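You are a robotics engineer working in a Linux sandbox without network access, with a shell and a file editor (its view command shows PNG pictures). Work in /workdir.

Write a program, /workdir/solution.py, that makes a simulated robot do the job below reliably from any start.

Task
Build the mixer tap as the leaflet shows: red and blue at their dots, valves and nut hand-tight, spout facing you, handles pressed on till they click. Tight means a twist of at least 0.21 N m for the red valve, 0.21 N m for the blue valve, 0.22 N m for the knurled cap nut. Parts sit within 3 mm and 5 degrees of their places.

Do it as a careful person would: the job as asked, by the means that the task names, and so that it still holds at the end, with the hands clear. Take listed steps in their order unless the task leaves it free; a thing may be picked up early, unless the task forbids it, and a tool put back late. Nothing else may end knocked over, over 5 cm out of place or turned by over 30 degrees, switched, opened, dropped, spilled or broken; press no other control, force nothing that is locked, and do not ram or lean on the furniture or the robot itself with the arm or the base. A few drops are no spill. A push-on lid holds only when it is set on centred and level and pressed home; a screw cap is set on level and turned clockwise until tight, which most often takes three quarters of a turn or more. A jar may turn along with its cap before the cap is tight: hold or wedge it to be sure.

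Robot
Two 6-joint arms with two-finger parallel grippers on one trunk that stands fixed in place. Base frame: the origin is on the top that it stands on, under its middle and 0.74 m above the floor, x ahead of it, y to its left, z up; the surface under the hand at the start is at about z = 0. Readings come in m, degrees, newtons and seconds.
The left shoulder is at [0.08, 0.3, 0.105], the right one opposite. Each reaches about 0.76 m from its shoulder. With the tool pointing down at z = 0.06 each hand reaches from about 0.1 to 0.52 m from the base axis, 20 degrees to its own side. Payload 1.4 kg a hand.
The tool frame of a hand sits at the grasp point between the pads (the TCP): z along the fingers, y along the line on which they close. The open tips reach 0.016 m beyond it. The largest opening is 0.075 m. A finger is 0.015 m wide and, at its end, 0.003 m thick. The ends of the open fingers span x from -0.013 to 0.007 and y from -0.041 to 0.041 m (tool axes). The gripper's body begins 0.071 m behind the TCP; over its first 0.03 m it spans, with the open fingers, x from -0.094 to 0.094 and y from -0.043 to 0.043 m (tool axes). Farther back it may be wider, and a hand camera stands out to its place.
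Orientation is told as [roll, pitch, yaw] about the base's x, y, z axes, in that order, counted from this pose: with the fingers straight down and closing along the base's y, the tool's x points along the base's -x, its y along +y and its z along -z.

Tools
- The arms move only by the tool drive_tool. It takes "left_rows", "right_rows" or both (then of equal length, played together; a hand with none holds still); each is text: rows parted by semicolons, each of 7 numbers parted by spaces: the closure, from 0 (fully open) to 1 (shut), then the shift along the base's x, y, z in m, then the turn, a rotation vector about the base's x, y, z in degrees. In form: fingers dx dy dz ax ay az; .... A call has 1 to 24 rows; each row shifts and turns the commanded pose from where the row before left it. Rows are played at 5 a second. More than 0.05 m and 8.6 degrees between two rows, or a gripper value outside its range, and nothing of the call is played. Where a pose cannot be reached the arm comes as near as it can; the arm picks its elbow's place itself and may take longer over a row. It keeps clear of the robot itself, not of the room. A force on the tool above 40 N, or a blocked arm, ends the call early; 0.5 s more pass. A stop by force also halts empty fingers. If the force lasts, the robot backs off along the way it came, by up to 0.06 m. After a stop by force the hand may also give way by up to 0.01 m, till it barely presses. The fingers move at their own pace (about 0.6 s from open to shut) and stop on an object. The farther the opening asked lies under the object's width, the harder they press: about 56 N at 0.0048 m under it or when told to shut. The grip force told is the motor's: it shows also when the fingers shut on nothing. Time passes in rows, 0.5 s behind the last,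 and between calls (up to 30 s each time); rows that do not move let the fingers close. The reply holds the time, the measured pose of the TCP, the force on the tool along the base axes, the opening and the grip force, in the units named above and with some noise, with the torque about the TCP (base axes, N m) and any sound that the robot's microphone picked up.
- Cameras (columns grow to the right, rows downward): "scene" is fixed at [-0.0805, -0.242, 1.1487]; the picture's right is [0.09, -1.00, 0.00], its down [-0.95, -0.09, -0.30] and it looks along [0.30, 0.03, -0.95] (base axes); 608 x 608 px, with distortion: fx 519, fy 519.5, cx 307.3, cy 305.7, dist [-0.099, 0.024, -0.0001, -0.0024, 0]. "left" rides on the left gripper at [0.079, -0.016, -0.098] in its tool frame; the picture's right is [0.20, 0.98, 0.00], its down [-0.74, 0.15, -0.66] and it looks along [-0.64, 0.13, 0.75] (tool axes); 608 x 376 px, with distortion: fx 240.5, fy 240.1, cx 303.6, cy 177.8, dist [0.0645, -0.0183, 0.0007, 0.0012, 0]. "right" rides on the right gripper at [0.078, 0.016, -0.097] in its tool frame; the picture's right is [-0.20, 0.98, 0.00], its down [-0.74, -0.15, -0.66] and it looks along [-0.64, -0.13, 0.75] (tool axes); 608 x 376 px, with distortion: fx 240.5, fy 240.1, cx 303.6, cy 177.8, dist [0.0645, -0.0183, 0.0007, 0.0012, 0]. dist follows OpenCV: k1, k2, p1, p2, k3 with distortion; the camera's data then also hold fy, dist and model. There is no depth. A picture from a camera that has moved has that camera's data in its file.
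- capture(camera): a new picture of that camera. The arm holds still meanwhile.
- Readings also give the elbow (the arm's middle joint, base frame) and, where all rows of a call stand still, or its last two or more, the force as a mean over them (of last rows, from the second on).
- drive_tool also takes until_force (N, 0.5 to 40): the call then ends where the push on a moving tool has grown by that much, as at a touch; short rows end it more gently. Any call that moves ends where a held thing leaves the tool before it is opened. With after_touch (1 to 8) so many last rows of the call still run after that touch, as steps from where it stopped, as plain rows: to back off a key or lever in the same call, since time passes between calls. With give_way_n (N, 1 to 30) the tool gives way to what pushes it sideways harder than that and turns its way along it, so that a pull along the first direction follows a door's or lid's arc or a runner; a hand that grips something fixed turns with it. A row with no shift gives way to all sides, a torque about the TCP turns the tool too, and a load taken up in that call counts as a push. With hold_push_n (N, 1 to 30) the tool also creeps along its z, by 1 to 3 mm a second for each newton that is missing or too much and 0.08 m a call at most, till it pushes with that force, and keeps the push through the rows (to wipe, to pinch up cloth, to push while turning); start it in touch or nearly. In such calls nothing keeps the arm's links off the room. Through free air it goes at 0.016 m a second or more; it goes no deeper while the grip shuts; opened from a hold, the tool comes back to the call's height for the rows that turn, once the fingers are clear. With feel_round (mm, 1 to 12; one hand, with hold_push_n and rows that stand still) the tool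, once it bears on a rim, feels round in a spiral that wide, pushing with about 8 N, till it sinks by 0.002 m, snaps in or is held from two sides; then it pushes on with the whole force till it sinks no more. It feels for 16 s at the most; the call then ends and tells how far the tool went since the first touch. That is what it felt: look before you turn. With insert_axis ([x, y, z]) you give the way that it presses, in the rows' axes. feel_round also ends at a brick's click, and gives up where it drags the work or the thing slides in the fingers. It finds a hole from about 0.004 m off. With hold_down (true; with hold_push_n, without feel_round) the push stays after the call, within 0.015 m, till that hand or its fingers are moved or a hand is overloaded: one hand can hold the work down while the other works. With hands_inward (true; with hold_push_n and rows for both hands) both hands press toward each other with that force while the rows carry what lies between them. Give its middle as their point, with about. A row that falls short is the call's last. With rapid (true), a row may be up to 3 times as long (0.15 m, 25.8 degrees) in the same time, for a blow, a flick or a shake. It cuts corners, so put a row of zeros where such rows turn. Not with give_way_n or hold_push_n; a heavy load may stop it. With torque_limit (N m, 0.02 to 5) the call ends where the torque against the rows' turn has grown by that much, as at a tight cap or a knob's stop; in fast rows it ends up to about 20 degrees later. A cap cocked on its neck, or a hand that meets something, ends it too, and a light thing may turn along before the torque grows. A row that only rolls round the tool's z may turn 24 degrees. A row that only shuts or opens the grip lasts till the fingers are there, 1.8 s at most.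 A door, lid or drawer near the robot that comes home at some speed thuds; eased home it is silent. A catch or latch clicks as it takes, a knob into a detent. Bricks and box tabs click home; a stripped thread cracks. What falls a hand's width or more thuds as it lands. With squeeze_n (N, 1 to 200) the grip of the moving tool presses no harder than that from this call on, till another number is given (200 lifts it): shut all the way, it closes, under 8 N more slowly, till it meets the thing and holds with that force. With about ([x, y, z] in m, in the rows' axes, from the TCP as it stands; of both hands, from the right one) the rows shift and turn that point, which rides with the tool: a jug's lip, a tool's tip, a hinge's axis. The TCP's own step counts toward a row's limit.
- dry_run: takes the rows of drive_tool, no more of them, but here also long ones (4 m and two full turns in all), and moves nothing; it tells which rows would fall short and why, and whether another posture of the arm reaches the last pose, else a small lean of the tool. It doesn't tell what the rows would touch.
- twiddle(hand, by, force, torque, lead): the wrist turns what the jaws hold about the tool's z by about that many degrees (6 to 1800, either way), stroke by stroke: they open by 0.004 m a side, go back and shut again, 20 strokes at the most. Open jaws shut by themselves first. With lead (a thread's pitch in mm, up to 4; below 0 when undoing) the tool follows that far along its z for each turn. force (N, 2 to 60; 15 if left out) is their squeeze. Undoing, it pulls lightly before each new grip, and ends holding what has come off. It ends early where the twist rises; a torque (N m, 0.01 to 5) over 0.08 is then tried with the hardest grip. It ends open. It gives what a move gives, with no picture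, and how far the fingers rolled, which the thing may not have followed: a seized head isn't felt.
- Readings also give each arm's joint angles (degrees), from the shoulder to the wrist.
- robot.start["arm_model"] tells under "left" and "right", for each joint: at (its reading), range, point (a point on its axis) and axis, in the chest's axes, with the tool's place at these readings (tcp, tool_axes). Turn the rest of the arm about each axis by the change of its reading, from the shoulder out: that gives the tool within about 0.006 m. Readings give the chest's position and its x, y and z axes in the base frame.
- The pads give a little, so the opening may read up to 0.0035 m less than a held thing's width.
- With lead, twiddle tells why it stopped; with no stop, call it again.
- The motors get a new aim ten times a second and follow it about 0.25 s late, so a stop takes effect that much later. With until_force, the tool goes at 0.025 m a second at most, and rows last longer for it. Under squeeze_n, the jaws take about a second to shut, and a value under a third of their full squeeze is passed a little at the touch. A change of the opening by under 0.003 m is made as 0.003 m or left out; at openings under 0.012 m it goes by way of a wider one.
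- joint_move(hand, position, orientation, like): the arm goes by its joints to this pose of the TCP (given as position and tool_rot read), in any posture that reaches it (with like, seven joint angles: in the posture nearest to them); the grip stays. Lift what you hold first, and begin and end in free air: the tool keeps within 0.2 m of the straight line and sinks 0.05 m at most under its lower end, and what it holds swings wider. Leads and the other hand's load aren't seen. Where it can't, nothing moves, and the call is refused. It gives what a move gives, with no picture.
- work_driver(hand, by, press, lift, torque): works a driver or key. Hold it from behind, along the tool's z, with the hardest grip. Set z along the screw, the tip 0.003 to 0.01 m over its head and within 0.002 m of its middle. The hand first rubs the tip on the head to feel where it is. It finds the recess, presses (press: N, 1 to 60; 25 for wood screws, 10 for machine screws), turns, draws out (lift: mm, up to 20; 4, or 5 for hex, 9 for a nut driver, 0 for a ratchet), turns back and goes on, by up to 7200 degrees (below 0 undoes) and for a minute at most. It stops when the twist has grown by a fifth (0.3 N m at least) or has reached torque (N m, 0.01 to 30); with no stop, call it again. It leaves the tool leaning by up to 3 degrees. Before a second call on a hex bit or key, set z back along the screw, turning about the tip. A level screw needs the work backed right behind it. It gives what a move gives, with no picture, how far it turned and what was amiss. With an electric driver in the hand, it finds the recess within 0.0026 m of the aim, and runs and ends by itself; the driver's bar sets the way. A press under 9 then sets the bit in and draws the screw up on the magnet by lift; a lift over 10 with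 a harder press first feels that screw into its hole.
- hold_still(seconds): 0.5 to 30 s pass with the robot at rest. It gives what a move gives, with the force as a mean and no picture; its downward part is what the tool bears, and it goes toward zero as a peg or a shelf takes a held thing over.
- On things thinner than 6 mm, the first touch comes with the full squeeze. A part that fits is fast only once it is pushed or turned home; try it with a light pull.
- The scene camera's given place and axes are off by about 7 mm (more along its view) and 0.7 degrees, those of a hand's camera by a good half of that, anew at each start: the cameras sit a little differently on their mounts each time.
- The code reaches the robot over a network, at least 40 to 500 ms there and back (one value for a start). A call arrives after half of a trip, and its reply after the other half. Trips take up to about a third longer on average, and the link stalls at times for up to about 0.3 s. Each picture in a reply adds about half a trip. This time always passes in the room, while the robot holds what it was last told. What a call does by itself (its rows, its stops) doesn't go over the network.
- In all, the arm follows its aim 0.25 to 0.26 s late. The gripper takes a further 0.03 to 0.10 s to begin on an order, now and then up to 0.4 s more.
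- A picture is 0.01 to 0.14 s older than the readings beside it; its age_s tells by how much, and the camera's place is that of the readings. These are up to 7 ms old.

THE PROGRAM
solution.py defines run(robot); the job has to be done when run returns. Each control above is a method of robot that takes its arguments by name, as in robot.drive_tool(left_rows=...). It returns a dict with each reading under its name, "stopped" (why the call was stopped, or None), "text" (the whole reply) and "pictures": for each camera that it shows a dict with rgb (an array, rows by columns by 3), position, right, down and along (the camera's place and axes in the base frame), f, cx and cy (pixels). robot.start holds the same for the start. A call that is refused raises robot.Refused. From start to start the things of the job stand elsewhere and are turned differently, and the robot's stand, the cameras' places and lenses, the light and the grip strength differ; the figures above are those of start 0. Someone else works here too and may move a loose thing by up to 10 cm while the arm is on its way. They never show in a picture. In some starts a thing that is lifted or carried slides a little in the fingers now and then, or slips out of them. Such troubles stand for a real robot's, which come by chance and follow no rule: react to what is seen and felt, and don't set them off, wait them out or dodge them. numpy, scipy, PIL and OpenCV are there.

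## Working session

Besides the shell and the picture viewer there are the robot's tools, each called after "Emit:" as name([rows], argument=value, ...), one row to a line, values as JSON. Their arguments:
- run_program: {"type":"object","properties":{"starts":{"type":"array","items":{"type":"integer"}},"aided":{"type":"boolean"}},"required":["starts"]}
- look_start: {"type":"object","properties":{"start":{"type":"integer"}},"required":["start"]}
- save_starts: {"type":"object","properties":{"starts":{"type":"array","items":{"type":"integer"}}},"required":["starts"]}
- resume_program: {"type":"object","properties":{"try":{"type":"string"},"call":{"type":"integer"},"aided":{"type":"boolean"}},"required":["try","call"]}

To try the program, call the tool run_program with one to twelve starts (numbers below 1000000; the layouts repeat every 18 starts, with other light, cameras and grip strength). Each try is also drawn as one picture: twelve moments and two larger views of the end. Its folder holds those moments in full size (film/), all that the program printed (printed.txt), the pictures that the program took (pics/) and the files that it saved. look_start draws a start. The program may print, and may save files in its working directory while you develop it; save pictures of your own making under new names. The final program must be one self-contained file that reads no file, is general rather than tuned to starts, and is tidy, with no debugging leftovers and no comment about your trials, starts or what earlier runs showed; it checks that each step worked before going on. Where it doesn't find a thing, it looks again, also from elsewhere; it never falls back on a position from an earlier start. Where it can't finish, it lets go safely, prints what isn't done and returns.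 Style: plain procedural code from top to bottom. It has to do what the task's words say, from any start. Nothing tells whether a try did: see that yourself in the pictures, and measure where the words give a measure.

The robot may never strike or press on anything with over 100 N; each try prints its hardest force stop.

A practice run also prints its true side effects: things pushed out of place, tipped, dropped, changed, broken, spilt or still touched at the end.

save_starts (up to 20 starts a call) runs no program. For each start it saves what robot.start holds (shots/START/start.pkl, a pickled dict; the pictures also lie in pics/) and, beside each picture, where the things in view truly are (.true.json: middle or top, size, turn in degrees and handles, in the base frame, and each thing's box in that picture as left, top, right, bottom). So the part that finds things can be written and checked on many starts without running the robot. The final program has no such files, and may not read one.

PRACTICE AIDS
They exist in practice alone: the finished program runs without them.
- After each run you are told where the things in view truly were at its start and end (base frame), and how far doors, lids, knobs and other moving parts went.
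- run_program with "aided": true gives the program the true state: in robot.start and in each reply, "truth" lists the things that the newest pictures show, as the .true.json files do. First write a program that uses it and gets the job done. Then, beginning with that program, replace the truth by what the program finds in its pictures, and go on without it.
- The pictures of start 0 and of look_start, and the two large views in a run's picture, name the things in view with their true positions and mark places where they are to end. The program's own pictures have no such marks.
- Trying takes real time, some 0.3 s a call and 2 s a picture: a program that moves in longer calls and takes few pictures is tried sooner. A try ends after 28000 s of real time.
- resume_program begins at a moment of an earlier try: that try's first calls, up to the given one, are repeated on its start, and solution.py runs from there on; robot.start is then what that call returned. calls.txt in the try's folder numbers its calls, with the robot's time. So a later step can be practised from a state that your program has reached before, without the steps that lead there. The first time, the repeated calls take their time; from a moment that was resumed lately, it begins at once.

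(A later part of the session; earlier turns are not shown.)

```bash
cd /workdir && wc -l src/*.py && grep -n "SHROUD and reach" src/h_handle.py && cat src/j_run.py && cat mk.py
```

```text
   193 src/a_base.py
   217 src/b_move.py
   245 src/c_see.py
   171 src/d_shapes.py
   191 src/e_calib.py
   371 src/f_find.py
   168 src/g_plan.py
   219 src/h_handle.py
   350 src/i_steps.py
   157 src/j_run.py
  2282 total
87:    spread = np.array([wobble, 8, wobble, 3, 0.4, 3 if sort.form is SHROUD and reach > 2 else 1.5])
92:    depths = np.linspace(-1.5, 1.5, 11) if sort.form is SHROUD and reach > 2 else np.linspace(-0.5, 0.5, 3)
# ---------------------------------------------------------------- the whole job

def move_aside(plan):
    on_its_head = tilt(plan.item.pose) > 135 and plan.item.kind.height > 6
    take(plan)
    put_down(alike(plan.item.kind, plan.goal))
    if on_its_head and tilt(plan.goal) > 1:
        forget(plan.item)


def find_missing(sorts):
    """Looks the table over again, and from close by where a part was lost, until parts of these kinds are known."""
    for radius, strictness in ((110, 1), (200, 0.8), (300, 0.65)):
        if any(missing(sort) for sort in sorts):
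            take_stock(survey(np.zeros(3), 1000, 14) + survey(S.lost_at, radius, 5), strictness)


def prepare():
    """Moves the parts that can't go straight to their places, or that the growing tap would shield."""
    find_missing(KINDS.values())
    for item in [item for item in S.things if item.kind.name in KINDS]:
        last = max(i for i, job in enumerate(STEPS) if job.kind is item.kind)
        coming = [b for job in STEPS[:last] for b in blocks_of(thing(job.kind, part_pose(job, job.seat)))]
        direct = [plan.cost for plan in easiest(fitting_plans(item, item.pose, STEPS[last], coming))] + [np.inf]
        note("prepare", item.kind.name, direct[0])  #D
        if direct[0] > 9 and item.kind.height > 6:
            plans = moving_plans(item, STEPS[last], coming)
            if plans and plans[0].cost < direct[0] + 2:
                move_aside(plans[0])


def next_plan(job):
    """The best way to take a part for the step, and whether it brings the part to its place.

    Where there is none, the fingers may brush what is next to the part.
    """
    items = known(job.kind.name)
    for S.slack in (0, 4, 9):
        direct = [plan for item in items for plan in easiest(fitting_plans(item, item.pose, job))]
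        easy = any(plan.cost < 12 for plan in direct)
        moves = [] if easy else [plan for item in items for plan in moving_plans(item, job)[:1]]
        if direct + moves:
            plan = min(direct + moves, key=lambda plan: plan.cost + 2 * (plan in moves))
            return plan, plan in direct
    doubt(items[0])
    forget(items[0])
    raise Failed("the %s can't be taken where it is" % job.kind.name)


def fetch(job):
    """Gets a part for the step into the hand, in a grasp that can bring it to its place."""
    for _ in range(4):
        find_missing(KINDS.values())
        if not known(job.kind.name):
            S.lost_at, S.in_vain = job.site, []
            raise Failed("the %s was not found" % job.kind.name)
        plan, direct = next_plan(job)
        if direct:
            return take(plan)
        move_aside(plan)
    raise Failed("the %s could not be turned the right way" % job.kind.name)


def fitted_by(job):
    return next((item for item in S.things if item.fitted is job), None)


def fit_part(job):
    """Does one step of the leaflet, or what is left of it."""
    if not fitted_by(job) and missing(job.kind) and length((S.lost_at - job.site)[:2]) < 15:
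        S.things.append(thing(job.kind, part_pose(job, job.rest), job))
        check_seat(job, fitted_by(job))
    if not fitted_by(job):
        fetch(job)
        insert(job)
        if job.pinch:
            centre_ring(job, fitted_by(job))
        check_seat(job, fitted_by(job))
    item = fitted_by(job)
    item.pose = part_pose(job, job.rest, yaw_of(item.pose))
    if job.kind.name.endswith(("valve", "nut")):
        screw_down(job, item)
    if job is SPOUT_STEP:
        aim_spout(job, item, 4)
    if job is NUT_STEP:
        keep_spout_aimed()
    if job.kind.name.endswith("handle"):
        press_home(job, item)
    item.pose = part_pose(job, job.seat, yaw_of(item.pose))


def keep_spout_aimed():
    """Swivels the spout back if it has been turned, and then makes sure that the nut is still tight."""
    for _ in range(3):
        if not aim_spout(SPOUT_STEP, fitted_by(SPOUT_STEP), 2.5):
            return
        screw_down(NUT_STEP, fitted_by(NUT_STEP))


def persist(action, *arguments):
    """Does something, and when it goes wrong frees the hand and tries again."""
    S.tried = []
    for tries in range(10):
        try:
            if tries:
                free_hand()
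            return action(*arguments)
        except (Failed, ValueError) as problem:
            print("Trouble:", problem)
            note("TROUBLE", problem, traceback.format_exc() if isinstance(problem, ValueError) else "")  #D
    raise Failed("it went wrong too often")


def get_ready():
    """Finds the tap, learns the arm's errors and finds the parts."""
    views = calibrate() + survey(np.zeros(3), 1000, 14)
    checkpoint("cal")  #D
    take_stock(views, 1)
    S.unknown = 0
    checkpoint("det")  #D


def begin(robot):
    S.robot, S.closure, S.held, S.lost_at, S.things, S.clutter = robot, 0.0, None, np.zeros(3), [], []
    S.unknown, S.leaflet, S.table_tone = 85, leaflet_blocks(shift([190, 0, 0]), 330), 0
    S.first_views, S.first_places, S.first_busy, S.in_vain, S.slack = [], [], 0, [], 0
    S.foot_guess, S.errors, S.chance = origin(ARM_FOOT), np.zeros(24), np.random.default_rng(0)
    take_reading(robot.start)


def park():
    """Leaves the hand empty, open and high over the table."""
    free_hand()
    set_opening(75)
    travel(HIGH_POSTURES[1] + [S.q[0], 0, 0, 0, 0, 0])


def run(robot):
    begin(robot)
    left = list(STEPS)
    try:
        raise_hands()
        persist(get_ready)
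        persist(prepare)
        while left:
            persist(fit_part, left[0])
            left.pop(0)
        persist(keep_spout_aimed)
        print("The tap is built.")
    except Failed as problem:
        print("Not done, since %s: %s." % (problem, ", ".join(job.kind.name for job in left) or "aiming the spout"))
    try:
        persist(park)
    except Failed:
        print("The hand could not be brought clear.")


import sys,glob,base64,zlib
def core(): return ''.join(open(f).read() for f in sorted(glob.glob('/workdir/src/*.py')))
if __name__=='__main__':
    s=core()
    if sys.argv[1]=='final':
        s='\n'.join(l for l in s.split('\n') if not l.rstrip().endswith('#D')).rstrip()+'\n'
    else:
        st=repr(base64.b64encode(zlib.compress(open(sys.argv[2],'rb').read())).decode()) if len(sys.argv)>2 else None
        s+=open('/workdir/dev_head.py').read()+open(sys.argv[1]).read()+f'\ndef run(robot): dev_run(robot,body,{st})\n'
    compile(s,'solution.py','exec');open('/workdir/solution.py','w').write(s)
```

```bash
cd /workdir && cat src/a_base.py src/b_move.py
```

```text
"""Builds the mixer tap of the leaflet with the right arm.

Lengths are in mm and angles in degrees. The world frame lies on the table under the
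tap's post, with y toward the red dot. A part's frame has its origin at the middle of
its foot and z along its axis. Poses are 4 x 4 matrices.
"""
import itertools
import re

import cv2
import numpy as np
from scipy.spatial.transform import Rotation


class Record:
    """A bundle of named values."""

    def __init__(self, **values):
        self.__dict__.update(values)


class Failed(Exception):
    """A step did not work out."""


S = Record()
UP = np.array([0.0, 0.0, 1.0])


# ---------------------------------------------------------------- geometry

def unit(v):
    return v / np.maximum(np.linalg.norm(v, axis=-1, keepdims=True), 1e-9)


def length(v):
    return np.linalg.norm(v, axis=-1)


def shift(p):
    p = np.asarray(p, float)
    pose = np.zeros(p.shape[:-1] + (4, 4)) + np.eye(4)
    pose[..., :3, 3] = p
    return pose


def spin(axis, angle):
    """Turns about the x (0), y (1) or z (2) axis."""
    angle = np.radians(angle)
    i, j = (axis + 1) % 3, (axis + 2) % 3
    pose = np.zeros(np.shape(angle) + (4, 4)) + np.eye(4)
    pose[..., i, i] = pose[..., j, j] = np.cos(angle)
    pose[..., j, i] = np.sin(angle)
    pose[..., i, j] = -np.sin(angle)
    return pose


def motion(x):
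    """The pose of a rotation vector followed by a shift."""
    x = np.asarray(x, float)
    pose = shift(x[..., 3:])
    pose[..., :3, :3] = Rotation.from_rotvec(x[..., :3], degrees=True).as_matrix()
    return pose


def numbers(pose):
    """The inverse of motion."""
    turn = Rotation.from_matrix(pose[..., :3, :3]).as_rotvec(degrees=True)
    return np.concatenate([turn, pose[..., :3, 3]], axis=-1)


def inverse(pose):
    return np.linalg.inv(pose)


def carry(pose, points):
    return np.asarray(points, float) @ np.swapaxes(pose[..., :3, :3], -1, -2) + (
        pose[..., None, :3, 3] if np.ndim(points) > 1 else pose[..., :3, 3])


def origin(pose):
    return pose[..., :3, 3]


def tilt(pose):
    return np.degrees(np.arccos(np.clip(pose[..., 2, 2], -1, 1)))


def azimuth(v):
    return np.degrees(np.arctan2(v[..., 1], v[..., 0]))


def yaw_of(pose):
    return azimuth(np.array([pose[0, 0] + pose[1, 1], pose[1, 0] - pose[0, 1]]))


def wrap(angle):
    return (angle + 180) % 360 - 180


def grid(*axes):
    return np.array(list(itertools.product(*axes)), float)


# ---------------------------------------------------------------- the arm's model

DOWN = np.diag([-1.0, 1.0, -1.0, 1.0])
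ARM_FOOT = shift([60, -300, 0])
LINKS = np.array([[0, 0, 0], [20, 0, 105], [0, 0, 264], [245, 0, 60], [0, 0, -74], [0, 0, 0]])
AXES = (2, 1, 1, 1, 0, 2)
SENSES = np.array([1, 1, 1, 1, -1, -1])
ZEROS = np.array([0, 0, 90, 90, 90, 0])
WRIST_TO_TOOL = shift([-44, 0, -166.25]) @ DOWN
LIMITS = np.array([[-148, -88, 2, -88, 2, -118], [173, 118, 175, 88, 178, 118]])
CAMERA_MOUNT = motion([-29.49, -36.28, 96.84, 78.7, 16.0, -98.6])

# How far the true arm may differ from its readings: joint offsets, sag per N m,
# the pose of its foot in the world, and the camera on its mount.
ERROR_SPREAD = np.array([0.01, 3, 3, 3, 3, 3, 0, 0.3, 0.4, 0.8, 0.8, 0,
                         0.3, 0.3, 20, 200, 200, 3, 0.3, 0.3, 0.3, 2.5, 2.5, 3.5]) + 1e-4


def joint_frames(q):
    frames, pose = [], np.eye(4)
    for j in range(6):
        pose = pose @ shift(LINKS[j]) @ spin(AXES[j], SENSES[j] * (q[..., j] - ZEROS[j]))
        frames.append(pose)
    return frames


def forward(q):
    return joint_frames(q)[5] @ WRIST_TO_TOOL


def backward(pose):
    """The joint angles for a pose of the tool over the arm's foot; NaN beyond reach."""
    wrist = pose @ inverse(WRIST_TO_TOOL)
    q1 = azimuth(origin(wrist))
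    m = spin(2, -q1) @ wrist
    pitch = np.arctan2(m[..., 0, 2], m[..., 2, 2])
    out = m[..., 0, 3] + 74 * np.sin(pitch) - 20
    up = m[..., 2, 3] + 74 * np.cos(pitch) - 105
    span, upper, fore = np.hypot(out, up), 264, np.hypot(245, 60)
    with np.errstate(invalid="ignore"):
        q2 = np.arctan2(out, up) - np.arccos((span**2 + upper**2 - fore**2) / (2 * span * upper))
    forearm = np.arctan2(out - upper * np.sin(q2), up - upper * np.cos(q2)) - np.arctan2(245, 60)
    angles = [np.radians(q1), q2, forearm - q2, pitch - forearm,
              np.arcsin(np.clip(m[..., 1, 2], -1, 1)), -np.arctan2(m[..., 1, 0], m[..., 1, 1])]
    return np.degrees(np.stack(angles, axis=-1)) + ZEROS


def weight_torques(q):
    frames = joint_frames(q)
    masses = ((3, 12.0, origin(frames[2])), (4, 7.0, origin(frames[3])),
              (6, 11.0, carry(frames[5], [0, 0, -40])))
    torques = [sum(weight * np.sum(np.cross(at - origin(frames[j]), -UP) * frames[j][..., :3, AXES[j]], -1)
                   for last, weight, at in masses if j < last) for j in range(6)]
    return np.stack(torques, axis=-1) * SENSES / 1000


def arm_foot(errors):
    return shift(S.foot_guess) @ motion(errors[12:18])


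def true_tool(q, errors=None):
    """Where the tool is in the world when the joints read q."""
    errors = S.errors if errors is None else errors
    return arm_foot(errors) @ forward(q + errors[:6] + errors[6:12] * weight_torques(q))


def true_mount(errors):
    return CAMERA_MOUNT @ motion(errors[18:])


def joints_for(pose):
    """What the joints must read for the tool to be at this pose in the world."""
    q = backward(inverse(arm_foot(S.errors)) @ pose) - S.errors[:6]
    return q - S.errors[6:12] * weight_torques(q - S.errors[6:12] * weight_torques(q))


def joint_margin(q):
    return np.nan_to_num(np.minimum(q - LIMITS[0], LIMITS[1] - q).min(-1), nan=-99)


def attitude(heading, lean):
    """Fingers down, closing level, and leaning toward the heading."""
    return spin(2, heading) @ spin(1, -np.asarray(lean, float)) @ DOWN


def bearing(point):
    return azimuth(point - origin(arm_foot(S.errors)))


# ---------------------------------------------------------------- room to move

FINGER_TIP = 15.0
FINGER_BACK = [[5.5, 0.1, 14.6], [6.3, 2.5, 14.7], [6.3, 7.5, -12.6], [6.3, 13.9, -28.2], [6.3, 22.6, -48.9],
               [6.3, 26, -56], [6.3, 27, -75]]
FINGER_PAD = [[5.5, 0.1, 14.6], [-4.5, 0, 14.5], [-17.4, 0.1, 0.4], [-32.1, 1.1, -15.7], [-46.8, 2.1, -32.2],
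              [-80, 2, -70]]
FINGER_BALLS = np.array(
    [[x, out, z, r] for z, out, r, xs in (
        (13.5, 1.5, 2, (-4, 0, 4)), (8, 2, 2.5, (-9, -2, 4)), (1, 2.5, 3, (-14, -5, 4)),
        (-9, 3.5, 4.5, (-21, -9, 3)), (-23, 6, 7, (-31, -16, 0)), (-41, 10, 11, (-46, -25, -4)),
        (-60, 12, 14, (-74, -50, -27, -6))) for x in xs])
HAND_BALLS = np.array(
    [[x, y, -88, 20] for x in (-76, -44, -10) for y in (-28, 0, 28)]
    + [[-44, 0, -125, 34], [-44, 0, -166, 46], [20, 12, -110, 8], [50, 16, -110, 8], [84, 16, -107, 20]])
ARM_BALLS = np.array([[0, 0, 0, 55], [60, 0, 60, 50], [150, 0, 60, 45], [245, 0, 60, 50]])
WRIST_BALLS = np.array([[62, 0, -74, 40], [40, 0, -10, 42]])
HIGH_POSTURES = backward(shift([[280, 0, 270], [195, 0, 235], [400, 0, 250]]) @ attitude(0, [35, 24, 42]))


def block(centre, half, top, rounding=0.0, yaw=0.0):
    """An upright obstacle with a rounded rectangle for its footprint."""
    return [centre[0], centre[1], np.cos(np.radians(yaw)), np.sin(np.radians(yaw)),
            half[0] - rounding, half[1] - rounding, rounding, top]


def pillar(centre, radius, top):
    return block(centre, (radius, radius), top, radius)


def distances(points, blocks):
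    """The distance from each point to each obstacle."""
    cx, cy, cos, sin, hx, hy, rounding, top = np.array(blocks, np.float32).T
    points = points.astype(np.float32)
    x, y = points[..., 0, None] - cx, points[..., 1, None] - cy
    a, b = abs(x * cos + y * sin) - hx, abs(y * cos - x * sin) - hy
    side = np.hypot(np.maximum(a, 0), np.maximum(b, 0)) + np.minimum(np.maximum(a, b), 0) - rounding
    above = points[..., 2, None] - top
    return np.hypot(np.maximum(side, 0), np.maximum(above, 0)) + np.minimum(np.maximum(side, above), 0)


def hand_balls(opening):
    fingers = [FINGER_BALLS * [1, side, 1, 1] + [0, side * opening / 2, 0, 0] for side in (1, -1)]
    return np.concatenate(fingers + [HAND_BALLS])


def clearances(poses, balls, blocks):
    """The room between each obstacle and the balls, carried by each pose."""
    poses = np.reshape(poses, (-1, 4, 4))
    pieces = [(distances(carry(poses[i:i + 50], balls[:, :3]), blocks) - balls[:, 3:]).min(1)
              for i in range(0, len(poses), 50)]
    return np.concatenate(pieces + [np.zeros((0, len(blocks)))])


def arm_room(q, balls, blocks):
    """The room between each obstacle and the arm or the hand's balls, at each set of joint angles."""
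    forearm, wrist = arm_foot(S.errors) @ np.array(joint_frames(q + S.errors[:6])[2:4])
    return np.min([clearances(true_tool(q), balls, blocks), clearances(forearm, ARM_BALLS, blocks),
                   clearances(wrist, WRIST_BALLS, blocks)], axis=0)


# ---------------------------------------------------------------- moving

def take_reading(reply):
    S.reading = reply
    pose = shift(np.array(reply["right_position"]) * 1000)
    pose[:3, :3] = Rotation.from_euler("xyz", reply["right_tool_rot"], degrees=True).as_matrix()
    told = np.delete(reply["right_joint angles"], 2)
    finer = backward(inverse(ARM_FOOT) @ pose @ DOWN)
    S.q = finer if np.all(abs(finer - told) < 1) else told
    S.opening = reply["right_opening"] * 1000


def tool():
    return true_tool(S.q)


def row_texts(path, closure):
    poses = forward(np.array(path))
    turns = numbers(poses[1:] @ inverse(poses[:-1]))[:, :3]
    steps = np.diff(origin(poses), axis=0) / 1000
    return ["%.4f %.6f %.6f %.6f %.4f %.4f %.4f" % (closure, *step, *turn) for step, turn in zip(steps, turns)]


def drive(rows, **options):
    """Plays rows and tells whether they went to their end."""
    for i in range(0, len(rows), 24):
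        try:
            take_reading(S.robot.drive_tool(right_rows=";".join(rows[i:i + 24]), **options))
        except S.robot.Refused as refusal:
            raise Failed("a move was refused: %s" % refusal)
        if S.reading["stopped"] or "out of reach" in S.reading["text"]:
            note("stopped", S.reading["stopped"], [l for l in S.reading["text"].split("\n") if "reach" in l])  #D
            return False
    return True


def play(path, **options):
    """Shifts the arm's aim along a path of joint angles."""
    return drive(row_texts(path, S.closure), **options)


def joint_line(a, b, step=28.0):
    ends = forward(np.array([a, b]))
    turn = length(numbers(ends[1] @ inverse(ends[0]))[:3])
    count = int(max(length(origin(ends[1]) - origin(ends[0])) / step, turn / 6.5, abs(b - a).max() / 6.5)) + 1
    while True:
        path = a + (b - a) * np.linspace(0, 1, count + 1)[:, None]
        poses = forward(path)
        turns = length(numbers(poses[1:] @ inverse(poses[:-1]))[:, :3])
        if turns.max() < 8 and length(np.diff(origin(poses), axis=0)).max() < 1.5 * step:
            return path
        count += 1


def route(start, goal, balls, blocks, margin=18.0):
    """A path of joint angles that rises just as far as it must to keep clear of things."""
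    best, best_room = None, -np.inf
    shares = sorted(itertools.product((0, 0.2, 0.45, 1), repeat=2), key=sum)
    for unroll, high, (a, b) in itertools.product((0, 1), HIGH_POSTURES, shares):
        corners = [start] + [q + share * (high - q) * [0, 1, 1, 1, 1, unroll]
                             for q, share in ((start, a), (goal, b)) if share] + [goal]
        fine = np.concatenate([joint_line(p, q, 12) for p, q in zip(corners, corners[1:])])
        room = arm_room(fine, balls, blocks)
        way = np.r_[0, np.cumsum(length(np.diff(origin(forward(fine)), axis=0)))][:, None]
        need = np.minimum(margin, np.minimum(room[0] + 0.2 * way, room[-1] + 0.2 * (way[-1] - way)) - 3)
        if (room - need).min() > best_room:
            best, best_room = corners, (room - need).min()
        if best_room >= 0:
            break
    if best_room < -margin / 2:
        raise Failed("no clear way for the arm")
    return np.concatenate([joint_line(p, q) for p, q in zip(best, best[1:])])


def travel(goal):
    """Goes through free air to these joint angles."""
    for _ in range(2):
        path = route(S.q, goal, moving_balls(), obstacles() + [HEADROOM])
        went = play(np.r_[path, path[-1:]])
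        check_hold()
        if went:
            return
    raise Failed("the arm was stopped on its way")


def try_travel(goal):
    try:
        travel(goal)
    except Failed:
        return False
    return True


def reachable(poses):
    """Asks the robot whether the arm can take these poses, one after the other, without meeting its body."""
    q = joints_for(np.array(poses))
    highs = [np.r_[end[0], HIGH_POSTURES[0][1:]] for end in (S.q, q[0])]
    path = np.r_[np.linspace(S.q, highs[0], 4), np.linspace(*highs, 7)[1:], np.linspace(highs[1], q[0], 5)[1:], q[1:]]
    try:
        text = S.robot.dry_run(right_rows=";".join(row_texts(path, 0.3)))["text"]
    except S.robot.Refused:
        return True
    short = re.search(r"fall short: row ([\d, ]+)", text)
    note("dry run", text[:150]) if short else 0  #D
    return not short or int(re.findall(r"\d+", short[1])[-1]) < len(path) - len(q)


def glide(pose, step=12.0, **options):
    """Goes straight to a pose from where the tool has got to."""
    start = tool()
    way = np.r_[numbers(pose @ inverse(start))[:3], origin(pose) - origin(start)]
    count = int(max(length(way[3:]) / step, length(way[:3]) / 6)) + 1
    moves = np.linspace(0, 1, count + 1)[:, None] * way
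    path = joints_for(shift(origin(start)) @ motion(moves) @ shift(-origin(start)) @ start)
    if np.isnan(path).any():
        raise Failed("a pose is out of reach")
    return play(path, **options)


def lifted(pose, height):
    return shift(height * UP) @ pose


def raised(pose, height):
    """A pose of the tool so much higher, leaning outward where the arm can't reach it otherwise."""
    pivot = shift(origin(pose)) @ spin(2, bearing(origin(pose)))
    poses = lifted(pivot @ spin(1, -np.arange(0, 31, 3)) @ inverse(pivot) @ pose, height)
    return poses[np.argmax(np.minimum(joint_margin(joints_for(poses)), 3))]


def withdraw(height):
    goal = raised(tool(), height)
    for _ in range(2):
        if goal[2, 3] - tool()[2, 3] > 8:
            glide(goal, 10)


def nudge(way, step=12.0, **options):
    """Shifts the arm's aim, whether the tool can follow or not."""
    count = int(length(np.array(way, float)) / step) + 1
    row = "%.4f %.6f %.6f %.6f 0 0 0" % (S.closure, *(arm_foot(S.errors)[:3, :3].T @ way / count / 1000))
    return drive([row] * count, **options)


def set_opening(opening, **options):
    S.closure = float(np.clip(1 - opening / 75, 0, 1))
    play([S.q, S.q], **options)


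def look():
    picture = S.robot.capture(camera="right")["pictures"]["right"]
    view = make_view(picture, S.q, S.opening)
    view.call = S.robot.count  #D
    return view
```

```bash
cd /workdir && cat src/h_handle.py src/g_plan.py
```

```text
# ---------------------------------------------------------------- taking and putting down

def settle(pose, point, across, up, tries):
    """Glides to a pose again and again until a point of the tool is about this near its place; returns what is left."""
    for slack in 1 + 0.3 * np.arange(tries):
        went = glide(pose)
        off = carry(tool(), point) - carry(pose, point)
        note("  settle", off, S.reading["right_force"])  #D
        check_hold()
        if length(off) > 3 and (not went or length(np.array(S.reading["right_force"])) > 18):
            nudge(off)
            raise Failed("the hand met something")
        if length(off[:2]) < across * slack**0.5 and abs(off[2]) < up * slack:
            break
    return off


def lower(depth, give, step=3.0):
    """Lowers the hand by this much, unless it lags by more than give; returns how far it lags."""
    def height():
        return carry(tool(), FINGER_TIP * UP)[2]

    top, asked = height(), 0.0
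    while top - height() < depth - 0.6 and asked - (top - height()) < give:
        way = min(step, depth - (top - height()) + 0.8)
        nudge(-way * UP, 4.1)
        asked += way
        note("  lower", asked, top - height(), S.reading["right_force"])  #D
        check_hold()
    return asked - (top - height())


def forget(item):
    S.lost_at = carry(item.pose, item.kind.middle)
    S.things = [other for other in S.things if other is not item]


def doubt(item):
    S.in_vain.append((item.kind.name, carry(item.pose, item.kind.middle)))


def inspect(item, first):
    """Measures a loose thing from where the hand is, unless it is hidden; fails if it is not there."""
    view, sort, hiding = look(), item.kind, screens(item)
    pivot, starts = shift(carry(item.pose, sort.middle)), [item.pose]
    if first:
        starts = [shift(near) @ pivot @ spin(2, yaw) @ inverse(pivot) @ item.pose
                  for near in grid((-4, 4), (-4, 4), [0]) for yaw in ((0, -8, 8) if sort.symmetry else [0])]
    lean, up = (3, 1.2) if tilt(item.pose) > 2 else (0.3, 0.4 if sort.form is SHROUD else 1.2)
    across = 2.5 if first else 1.5
    found = fit([view], sort.form, likeliest(view, sort, starts, hiding), [lean, lean, 8, across, across, up],
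                pivot, hiding, item.pose, (3, 2, 1.5, 1.5))
    scored(view, sort, found, hiding)
    note("inspect", sort.name, found.score, found.edges, found.match, found.share, found.x)  #D
    keep(view, "inspect", [(sort.name, found.pose)])  #D
    if found.share < 0.3:
        return
    if found.score < min(0.2, 0.55 * item.score) and found.edges < (0.5 if first else 0.3):
        doubt(item)
        forget(item)
        raise Failed("the %s is no longer where it was" % sort.name)
    item.pose = found.pose


def check_hold():
    """Fails if the held part has left the fingers, or if they now hold it at another place."""
    item = S.held
    if item and S.opening < 2.5:
        item.pose, S.held = tool() @ S.hold, None
        forget(item)
        raise Failed("the %s slipped out of the fingers" % item.kind.name)
    if item and abs(S.opening - S.grip_opening) > 3:
        raise Failed("the %s slid in the fingers" % item.kind.name)


def grip_frame(view):
    """A frame in the held part, between the pads, with y across them and z away from the camera."""
    point = carry(S.hold, S.grip.point)
    ray = point - origin(true_mount(S.errors))
    return view.tool @ shift(point) @ spin(1, azimuth(ray[[2, 0]]))


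def fit_hold(view, hiding, slide, swing, bank, reach):
    """Fits the held part, supposing that it has slid down, swung and banked by so much since the last look."""
    sort = S.held.kind
    wobble = 5 if sort.height < 6 else 1.5
    spread = np.array([wobble, 8, wobble, 3, 0.4, 3 if sort.form is SHROUD and reach > 2 else 1.5])
    last, pivot = lifted(view.tool @ S.hold, -slide), grip_frame(view)
    start = pivot @ motion([0, swing, bank, 0, 0, 0]) @ inverse(pivot) @ last
    if sort.symmetry:
        start, _ = best_pose(view, sort.form, start @ spin(2, np.arange(-16, 16.1, 0.5)), hiding)
    depths = np.linspace(-1.5, 1.5, 11) if sort.form is SHROUD and reach > 2 else np.linspace(-0.5, 0.5, 3)
    slips = pivot @ shift(grid(np.arange(-reach, reach + 0.1, 0.75), (-0.6, 0, 0.6), reach * depths))
    start, _ = best_pose(view, sort.form, slips @ inverse(pivot) @ start, hiding)
    found = scored(view, sort, fit([view], sort.form, start, spread, pivot, hiding, last, (2.5, 2, 1.5, 1.5)), hiding)
    edge_on = sort.height < 6 and abs(found.pose[:3, 2] @ pivot[:3, 2]) < 0.14
    found.worth = 2 * found.evidence - 3 * length(found.x / spread) - 0.6 * slide - 99 * edge_on
    found.slide = slide  #D
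    return found


def measure_hold(view, hiding=None, afresh=False):
    """Measures how the part sits between the fingers, with a wider search afresh or where it shows less well."""
    check_hold()
    sort = S.held.kind
    found = fit_hold(view, hiding, 0, 0, 0, 1.5)
    if afresh or found.edges < 0.88 * S.hold_edges:
        slips = np.r_[grid([0], np.arange(-24, 25, 4), [0]),
                      grid([0], np.arange(-16, 17, 8), (-15, 15)) if sort.height < 6 else grid((6, 12, 18), np.arange(-24, 25, 8), [0])]
        found = max([found] + [fit_hold(view, hiding, *slip, 6) for slip in slips], key=lambda found: found.worth)
    S.hold, S.held.pose, S.hold_edges = inverse(view.tool) @ found.pose, found.pose, found.edges
    note("hold", sort.name, found.edges, found.match, found.slide, found.x, S.opening, "bank", np.degrees(S.hold[1, 2]))  #D
    keep(view, "hold", [(sort.name, found.pose)])  #D
    if found.match < 0.3 or (sort.height < 6 and abs(S.hold[1, 2]) > 0.17):
        raise Failed("the %s sits badly in the fingers" % sort.name)


def shut_on(item, grip):
    """Shuts the fingers on a part; the pads bring it to their middle and square it."""
    hold, wide = inverse(tool()) @ item.pose, S.opening
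    point, axis = carry(hold, grip.point), (hold @ grip.frame)[:3, 2]
    skew = np.cross(axis, unit(axis * [1, 0, 1])) * (item.kind.height > 6)
    set_opening(0, squeeze_n=item.kind.squeeze)
    note("gripped", S.opening, S.reading["right_gripper_force"], point)  #D
    if not -4 < S.opening - grip.width < 2.5:
        set_opening(wide)
        doubt(item)
        if doubts(item.kind, item.pose) > 1:
            forget(item)
        raise Failed("the fingers did not shut on the %s as they should" % item.kind.name)
    S.hold = motion([*np.degrees(skew), point[0], -grip.aside, point[2]]) @ shift(-point) @ hold
    S.held, S.grip, S.grip_opening, S.hold_edges = item, grip, S.opening, np.inf


def take(plan):
    """Takes a part as planned, after two looks from close by, and lifts it."""
    item = plan.item
    hold = inverse(plan.pick) @ item.pose
    point, blocks = carry(hold, plan.grip.point), blocks_of(item)
    top = max(b[7] for b, gap in zip(blocks, distances(carry(item.pose, plan.grip.point), blocks))
              if gap < 0 or item.kind.symmetry != 1)
    note("take", item.kind.name, "lean", plan.lean, "cost", plan.cost, plan.grip.point, plan.grip.width, plan.grip.reach, plan.gap, 'slack', S.slack, joints_for(plan.pick))  #D
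    S.tried.append(plan.pick)
    set_opening(plan.grip.width + 2 * plan.gap)
    travel(joints_for(lifted(plan.pick, min(top + 38 - plan.pick[2, 3], 70))))
    inspect(item, True)
    settle(lifted(item.pose @ inverse(hold), max(top + 19 - plan.pick[2, 3], 10) if top < 35 else 22), point, 2, 3, 2)
    inspect(item, False)
    settle(lifted(item.pose @ inverse(hold), 5), point, 9, 9, 1)
    if length(settle(item.pose @ inverse(hold), point, 1.2, 0.7, 9)) > 3:
        raise Failed("the fingers did not get round the %s" % item.kind.name)
    if not plan.grip.reach:
        lower(2.5, 4, 2)
    shut_on(item, plan.grip)
    pin = distances(origin(item.pose) * [1, 1, 0], ROOM[3:7]).min() < 0
    withdraw(max(40, (STUD_TOP + 14 - item.pose[2, 3]) * pin))
    measure_hold(look())


def placing_pose(goals, rise):
    """The easiest pose of the tool that brings the part, as it is held, to one of the goals."""
    blocks = nearby(obstacles(), origin(goals[0]))
    for extra in (0, 2, 5, 10, 20):
        places = lifted(goals @ inverse(S.hold), extra)
        costs = place_costs(places, rise - extra, S.grip.width, blocks) + swivel_costs(S.held.kind, goals)
        if np.isfinite(costs.min()):
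            return lifted(places[costs.argmin()], -extra)
    raise Failed("the %s can't be brought to its place as it is held" % S.held.kind.name)


def let_go(rise):
    S.held.pose = tool() @ S.hold
    S.held = None
    set_opening(min(S.opening + 9, 75))
    withdraw(rise)


def put_down(goals):
    """Sets the held part down gently on the table."""
    travel(joints_for(lifted(placing_pose(goals, 40), 40)))
    measure_hold(look())
    settle(lifted(placing_pose(goals, 40), 6), np.zeros(3), 3, 3, 2)
    lower(12, 5)
    let_go(45)


def put_away():
    """Sets the held part down at a free spot by feel, since it may hang lower than was last seen."""
    item, balls = S.held, balls_of(S.held.kind)
    for pitch, spot in itertools.product((0, 25, -25, 50, -50), free_spots(item)):
        hand, blocks = tool() @ spin(1, pitch), nearby(obstacles(), spot)
        points = carry(hand @ S.hold, balls[:, :3])
        underside = np.r_[points.mean(0)[:2], (points[:, 2] - balls[:, 3]).min()]
        hovers = shift(spot + 35 * UP) @ spin(2, np.arange(0, 360, 15)) @ shift(-underside) @ hand
        costs = place_costs(lifted(hovers, -15), 15, S.grip.width, blocks)
        costs[clearances(lifted(hovers, -35) @ S.hold, balls, blocks[1:]).min(1) < 8] = np.inf
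        if np.isfinite(costs.min()) and try_travel(joints_for(hovers[costs.argmin()])):
            lower(45, 8, 4)
            let_go(45)
            forget(item)
        if not S.held:
            return
    raise Failed("there is no place to put the %s down" % item.kind.name)


def free_hand():
    """Gets the hand empty and clear of things."""
    if S.held:
        S.grip_opening = S.opening
        check_hold()
    elif S.closure == 1 and S.opening > 2.5:
        set_opening(S.opening + 10)
    for _ in range(3):
        if arm_room(S.q[None], moving_balls(), obstacles()).min() < (30 if S.held else 15):
            withdraw(35)
    if S.held:
        put_away()


# ---------------------------------------------------------------- choosing a grasp

END_ON = -39  # the lean at which the camera looks along the axis of a held part


def grasp(grip, lean, heading=0):
    """The pose of the tool in the frame of the part that it holds; a ring lies at the tips' lower corner."""
    corner = 0.5 + 2.5 * np.clip(lean / 30, -1, 1) * (grip.reach <= 4 and grip.point[2] < 3)
    return grip.frame @ attitude(heading, lean) @ shift([-corner, grip.aside, grip.reach - FINGER_TIP])


def pose_costs(poses, rise, opening, blocks, slack=0):
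    """How awkward it is to come down by so much to each of these poses of the tool; infinite where it can't be.

    With slack the fingers may come so much nearer to all obstacles but the first, the table.
    """
    q = joints_for(poses)
    high = joints_for(shift(rise * UP) @ poses)
    margin = np.minimum(joint_margin(q), joint_margin(high))
    stretch = np.nan_to_num(np.minimum(q[:, 2], high[:, 2]))
    costs = np.full(len(poses), np.inf)
    good = np.flatnonzero((margin > 5) & (stretch > 30))
    if len(good):
        balls = hand_balls(opening)
        balls[:, 3] += np.clip((-balls[:, 2] - 10) / 16, 0, 4)
        room = arm_room(q[good], balls, blocks)
        if slack:
            room[:, 1:] = np.minimum(room[:, 1:] + slack, arm_room(q[good], balls[balls[:, 2] < -50], blocks[1:]))
        costs[good] = (np.where(room.min(1) > -0.6, 0, np.inf) + (np.clip(1 - room / 7, 0, 2) ** 2).sum(1) * 4
                       + np.clip(1 - margin[good] / 20, 0, 1) * 2 + np.clip(1 - stretch[good] / 60, 0, 1) * 3
                       + (q[good, 5] / 130) ** 2 + ((q[good, 4] - 90) / 50) ** 2
                       + np.clip(abs(q[good, 0]) / 15 - 5, 0, None) ** 2 + np.clip(q[good, 2] / 10 - 14, 0, None))
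    return costs


def place_costs(poses, rise, width, blocks):
    return pose_costs(poses, rise, width + 8, blocks) + ((172 - tilt(poses)) / 25) ** 2


def swivel_costs(sort, goals):
    """Puts a price on a spout or a handle that is turned otherwise than at the first of its goals."""
    turns = azimuth(goals[:, :3, 0]) - azimuth(goals[0, :3, 0])
    on_tap = goals[0, 2, 3] > PLATE_TOP
    return abs(wrap(turns)) / 12 * (sort.symmetry == 1) + 5 * (abs(wrap(4 * turns)) > 8) * (sort.symmetry == 4) * on_tap


def nearby(blocks, point):
    """The obstacles that the arm could meet with its hand at this point: the higher, the farther off."""
    return [b for b, gap in zip(blocks, distances(point, blocks)) if gap < min(170 + 1.4 * b[7], 520)]


def grips_for(sort, pose):
    """The soft washer stays round on a peg or on its seat; elsewhere it has to be taken by its wall."""
    backed = pose[2, 3] > PLATE_TOP or any(length(origin(pose) - seat) < 11 for seat in peg_seats())
    return WALL_GRIPS if sort.name == "washer" and not backed else sort.grips


def headings_for(grip, pose):
    """The turns about a grip's z at which the fingers may shut; on a round part, one of them is level."""
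    frame = pose @ grip.frame
    return np.arange(0, 360, grip.step) + azimuth(frame[2, :2]) * (grip.step < 90 and 20 < tilt(frame) < 160)


def own_blocks(sort, pose, grip):
    """What the fingers must keep clear of on the part that they take: what is wider, or the rest of the spout."""
    blocks = blocks_of(thing(sort, pose))
    if sort.symmetry == 1:
        return [b for b, gap in zip(blocks, distances(carry(pose, grip.point), blocks)) if gap > 0]
    return [b for b, solid in zip(blocks, sort.form.solids) if sort.form is VALVE and solid[6] > grip.width / 2 + 4]


def repeat_costs(picks):
    """Puts a price on grasps like those that have been tried in vain."""
    changes = [numbers(inverse(pick) @ picks) for pick in S.tried]
    return 3.0 * sum((length(change[:, :3]) < 18) & (length(change[:, 3:]) < 20) for change in changes)


def grasp_plans(item, pose, goals, rise, grips, coming=()):
    """Ways to take a part from a pose and bring it to one of the goal poses, the easiest first."""
    sort = item.kind
    blocks = obstacles(item) + list(coming)
    around, here = nearby(blocks, origin(pose)), nearby(blocks, origin(goals[0]))
    plans = []
    for (rank, grip), lean in itertools.product(enumerate(grips), np.arange(-175, 180, 5)):
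        holds = grasp(grip, lean, headings_for(grip, pose))
        picks = pose @ holds
        steep, bank = 180 - tilt(picks), np.degrees(np.arcsin(abs(picks[:, 2, 1])))
        usable = (steep < 62) & (bank < 22 + S.slack) & (180 - tilt(goals @ holds[:, None]).max(1) < 75)
        if not usable.any():
            continue
        there = around + own_blocks(sort, pose, grip)
        holds, picks, gaps = holds[usable], picks[usable], (5.5, 3)
        cost = np.array([pose_costs(picks, 45, grip.width + 2 * gap, there, S.slack) + 6 / gap for gap in gaps])
        gap = np.take(gaps, cost.argmin(0))
        cost = cost.min(0) + (steep[usable] / 45) ** 2 + (bank[usable] / 12) ** 2 + 2.5 * min(rank, 2) * (not grip.aside) + repeat_costs(picks)
        cost += np.clip(1 - abs(lean - END_ON) / 35, 0, 1) * 3 * bool(sort.falls)
        cost += np.clip(lean / 20 - 0.5, 0, None) ** 2 * 2 * (sort.height < 6)
        choices = np.argsort(cost)[:len(cost) if sort.symmetry == 1 else 1]
        for i in choices[np.isfinite(cost[choices])]:
            total = cost[i] + place_costs(goals @ holds[i], rise, grip.width, here) + swivel_costs(sort, goals)
            if np.isfinite(total.min()):
                plans.append(Record(cost=total.min(), item=item, grip=grip, gap=gap[i], pick=picks[i],
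                                    goal=goals[total.argmin()], lean=lean))
    return sorted(plans, key=lambda plan: plan.cost)


def easiest(plans):
    """The first of the plans, as a list of one or none, whose grasp keeps the arm off the robot's body."""
    for plan in plans[:40]:
        inward = unit((origin(arm_foot(S.errors)) - origin(plan.pick)) * [1, 1, 0])
        if reachable([lifted(plan.pick, 45), plan.pick, shift(7 * inward - 4 * UP) @ plan.pick]):
            return [plan]
    return []


def free_spots(item, coming=()):
    """Places on the table, well apart, where there is room to put a part down and to take it anew."""
    spots = grid(np.arange(-240, 161, 20), np.arange(-280, 281, 20), [0])
    room = distances(spots, obstacles(item)[1:] + list(coming)).min(1)
    reach = length(spots - origin(arm_foot(S.errors)))
    room[(reach < 190) | (abs(bearing(spots)) > 65)] = 0
    costs = np.clip(100 - room, 0, None) + 0.25 * abs(reach - 320) + 0.05 * length(spots - origin(item.pose))
    chosen = []
    for i in np.argsort(costs):
        if room[i] > 48 and len(chosen) < 6 and all(length(spots[i] - other) > 65 for other in chosen):
            chosen.append(spots[i])
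    return chosen


def fitting_plans(item, pose, job, coming=()):
    """Ways to take a part from a pose straight to its place on the tap."""
    grips = grips_for(item.kind, pose)
    grips, extra = [grip for grip in grips if grip.width == grips[0].width], 5 * bool(grips[0].aside)
    return grasp_plans(item, pose, lifted(goal_poses(job), extra), hover_height(job) - extra, grips, coming)


def resting_poses(item, spot, blocks):
    """Poses in which a part may be left at a spot; one that is on its head is let go of nearly on its side."""
    sort, slope = item.kind, tilt(item.pose)
    if sort.symmetry != 1 and (slope < 40 or sort.height < 6):
        return [shift(spot)]
    fall = sort.falls[int(sort.symmetry == 1 and item.pose[2, 1] < 0)] if sort.falls else (90, 0)
    yaws = bearing(spot) + 180 + np.array([0, -35, 35, -75, 75, -110, 110, 180])
    poses = shift(spot) @ spin(2, yaws) @ laid(sort, min(fall[0] + 20 * (slope > 135), 97), fall[1])
    may_stand = bool(sort.falls) and sort.symmetry != 1
    return [shift(spot)] * may_stand + list(poses[clearances(poses, balls_of(sort), blocks).min(1) > 8])


def alike(sort, pose):
    """The poses in which a part would lie just as well."""
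    return pose @ spin(2, np.arange(0, 360, 360 // sort.symmetry if sort.symmetry and tilt(pose) > 1 else 10))


def moving_plans(item, job, coming=()):
    """Ways to put a part down elsewhere, best such that it can go from there to its place."""
    sort, rests, plans = item.kind, [], []
    for spot in free_spots(item, coming):
        for pose in resting_poses(item, spot, obstacles(item)[1:] + list(coming)):
            rests.append((min([plan.cost for plan in fitting_plans(item, pose, job, coming)] + [30]), pose))
    for later, pose in sorted(rests, key=lambda rest: rest[0]):
        if len(plans) > 4 or (plans and later > min(plan.cost for plan in plans)):
            break
        for plan in easiest(grasp_plans(item, item.pose, alike(sort, pose), 40, grips_for(sort, item.pose))):
            plan.cost += later
            plans.append(plan)
    return sorted(plans, key=lambda plan: plan.cost)
```

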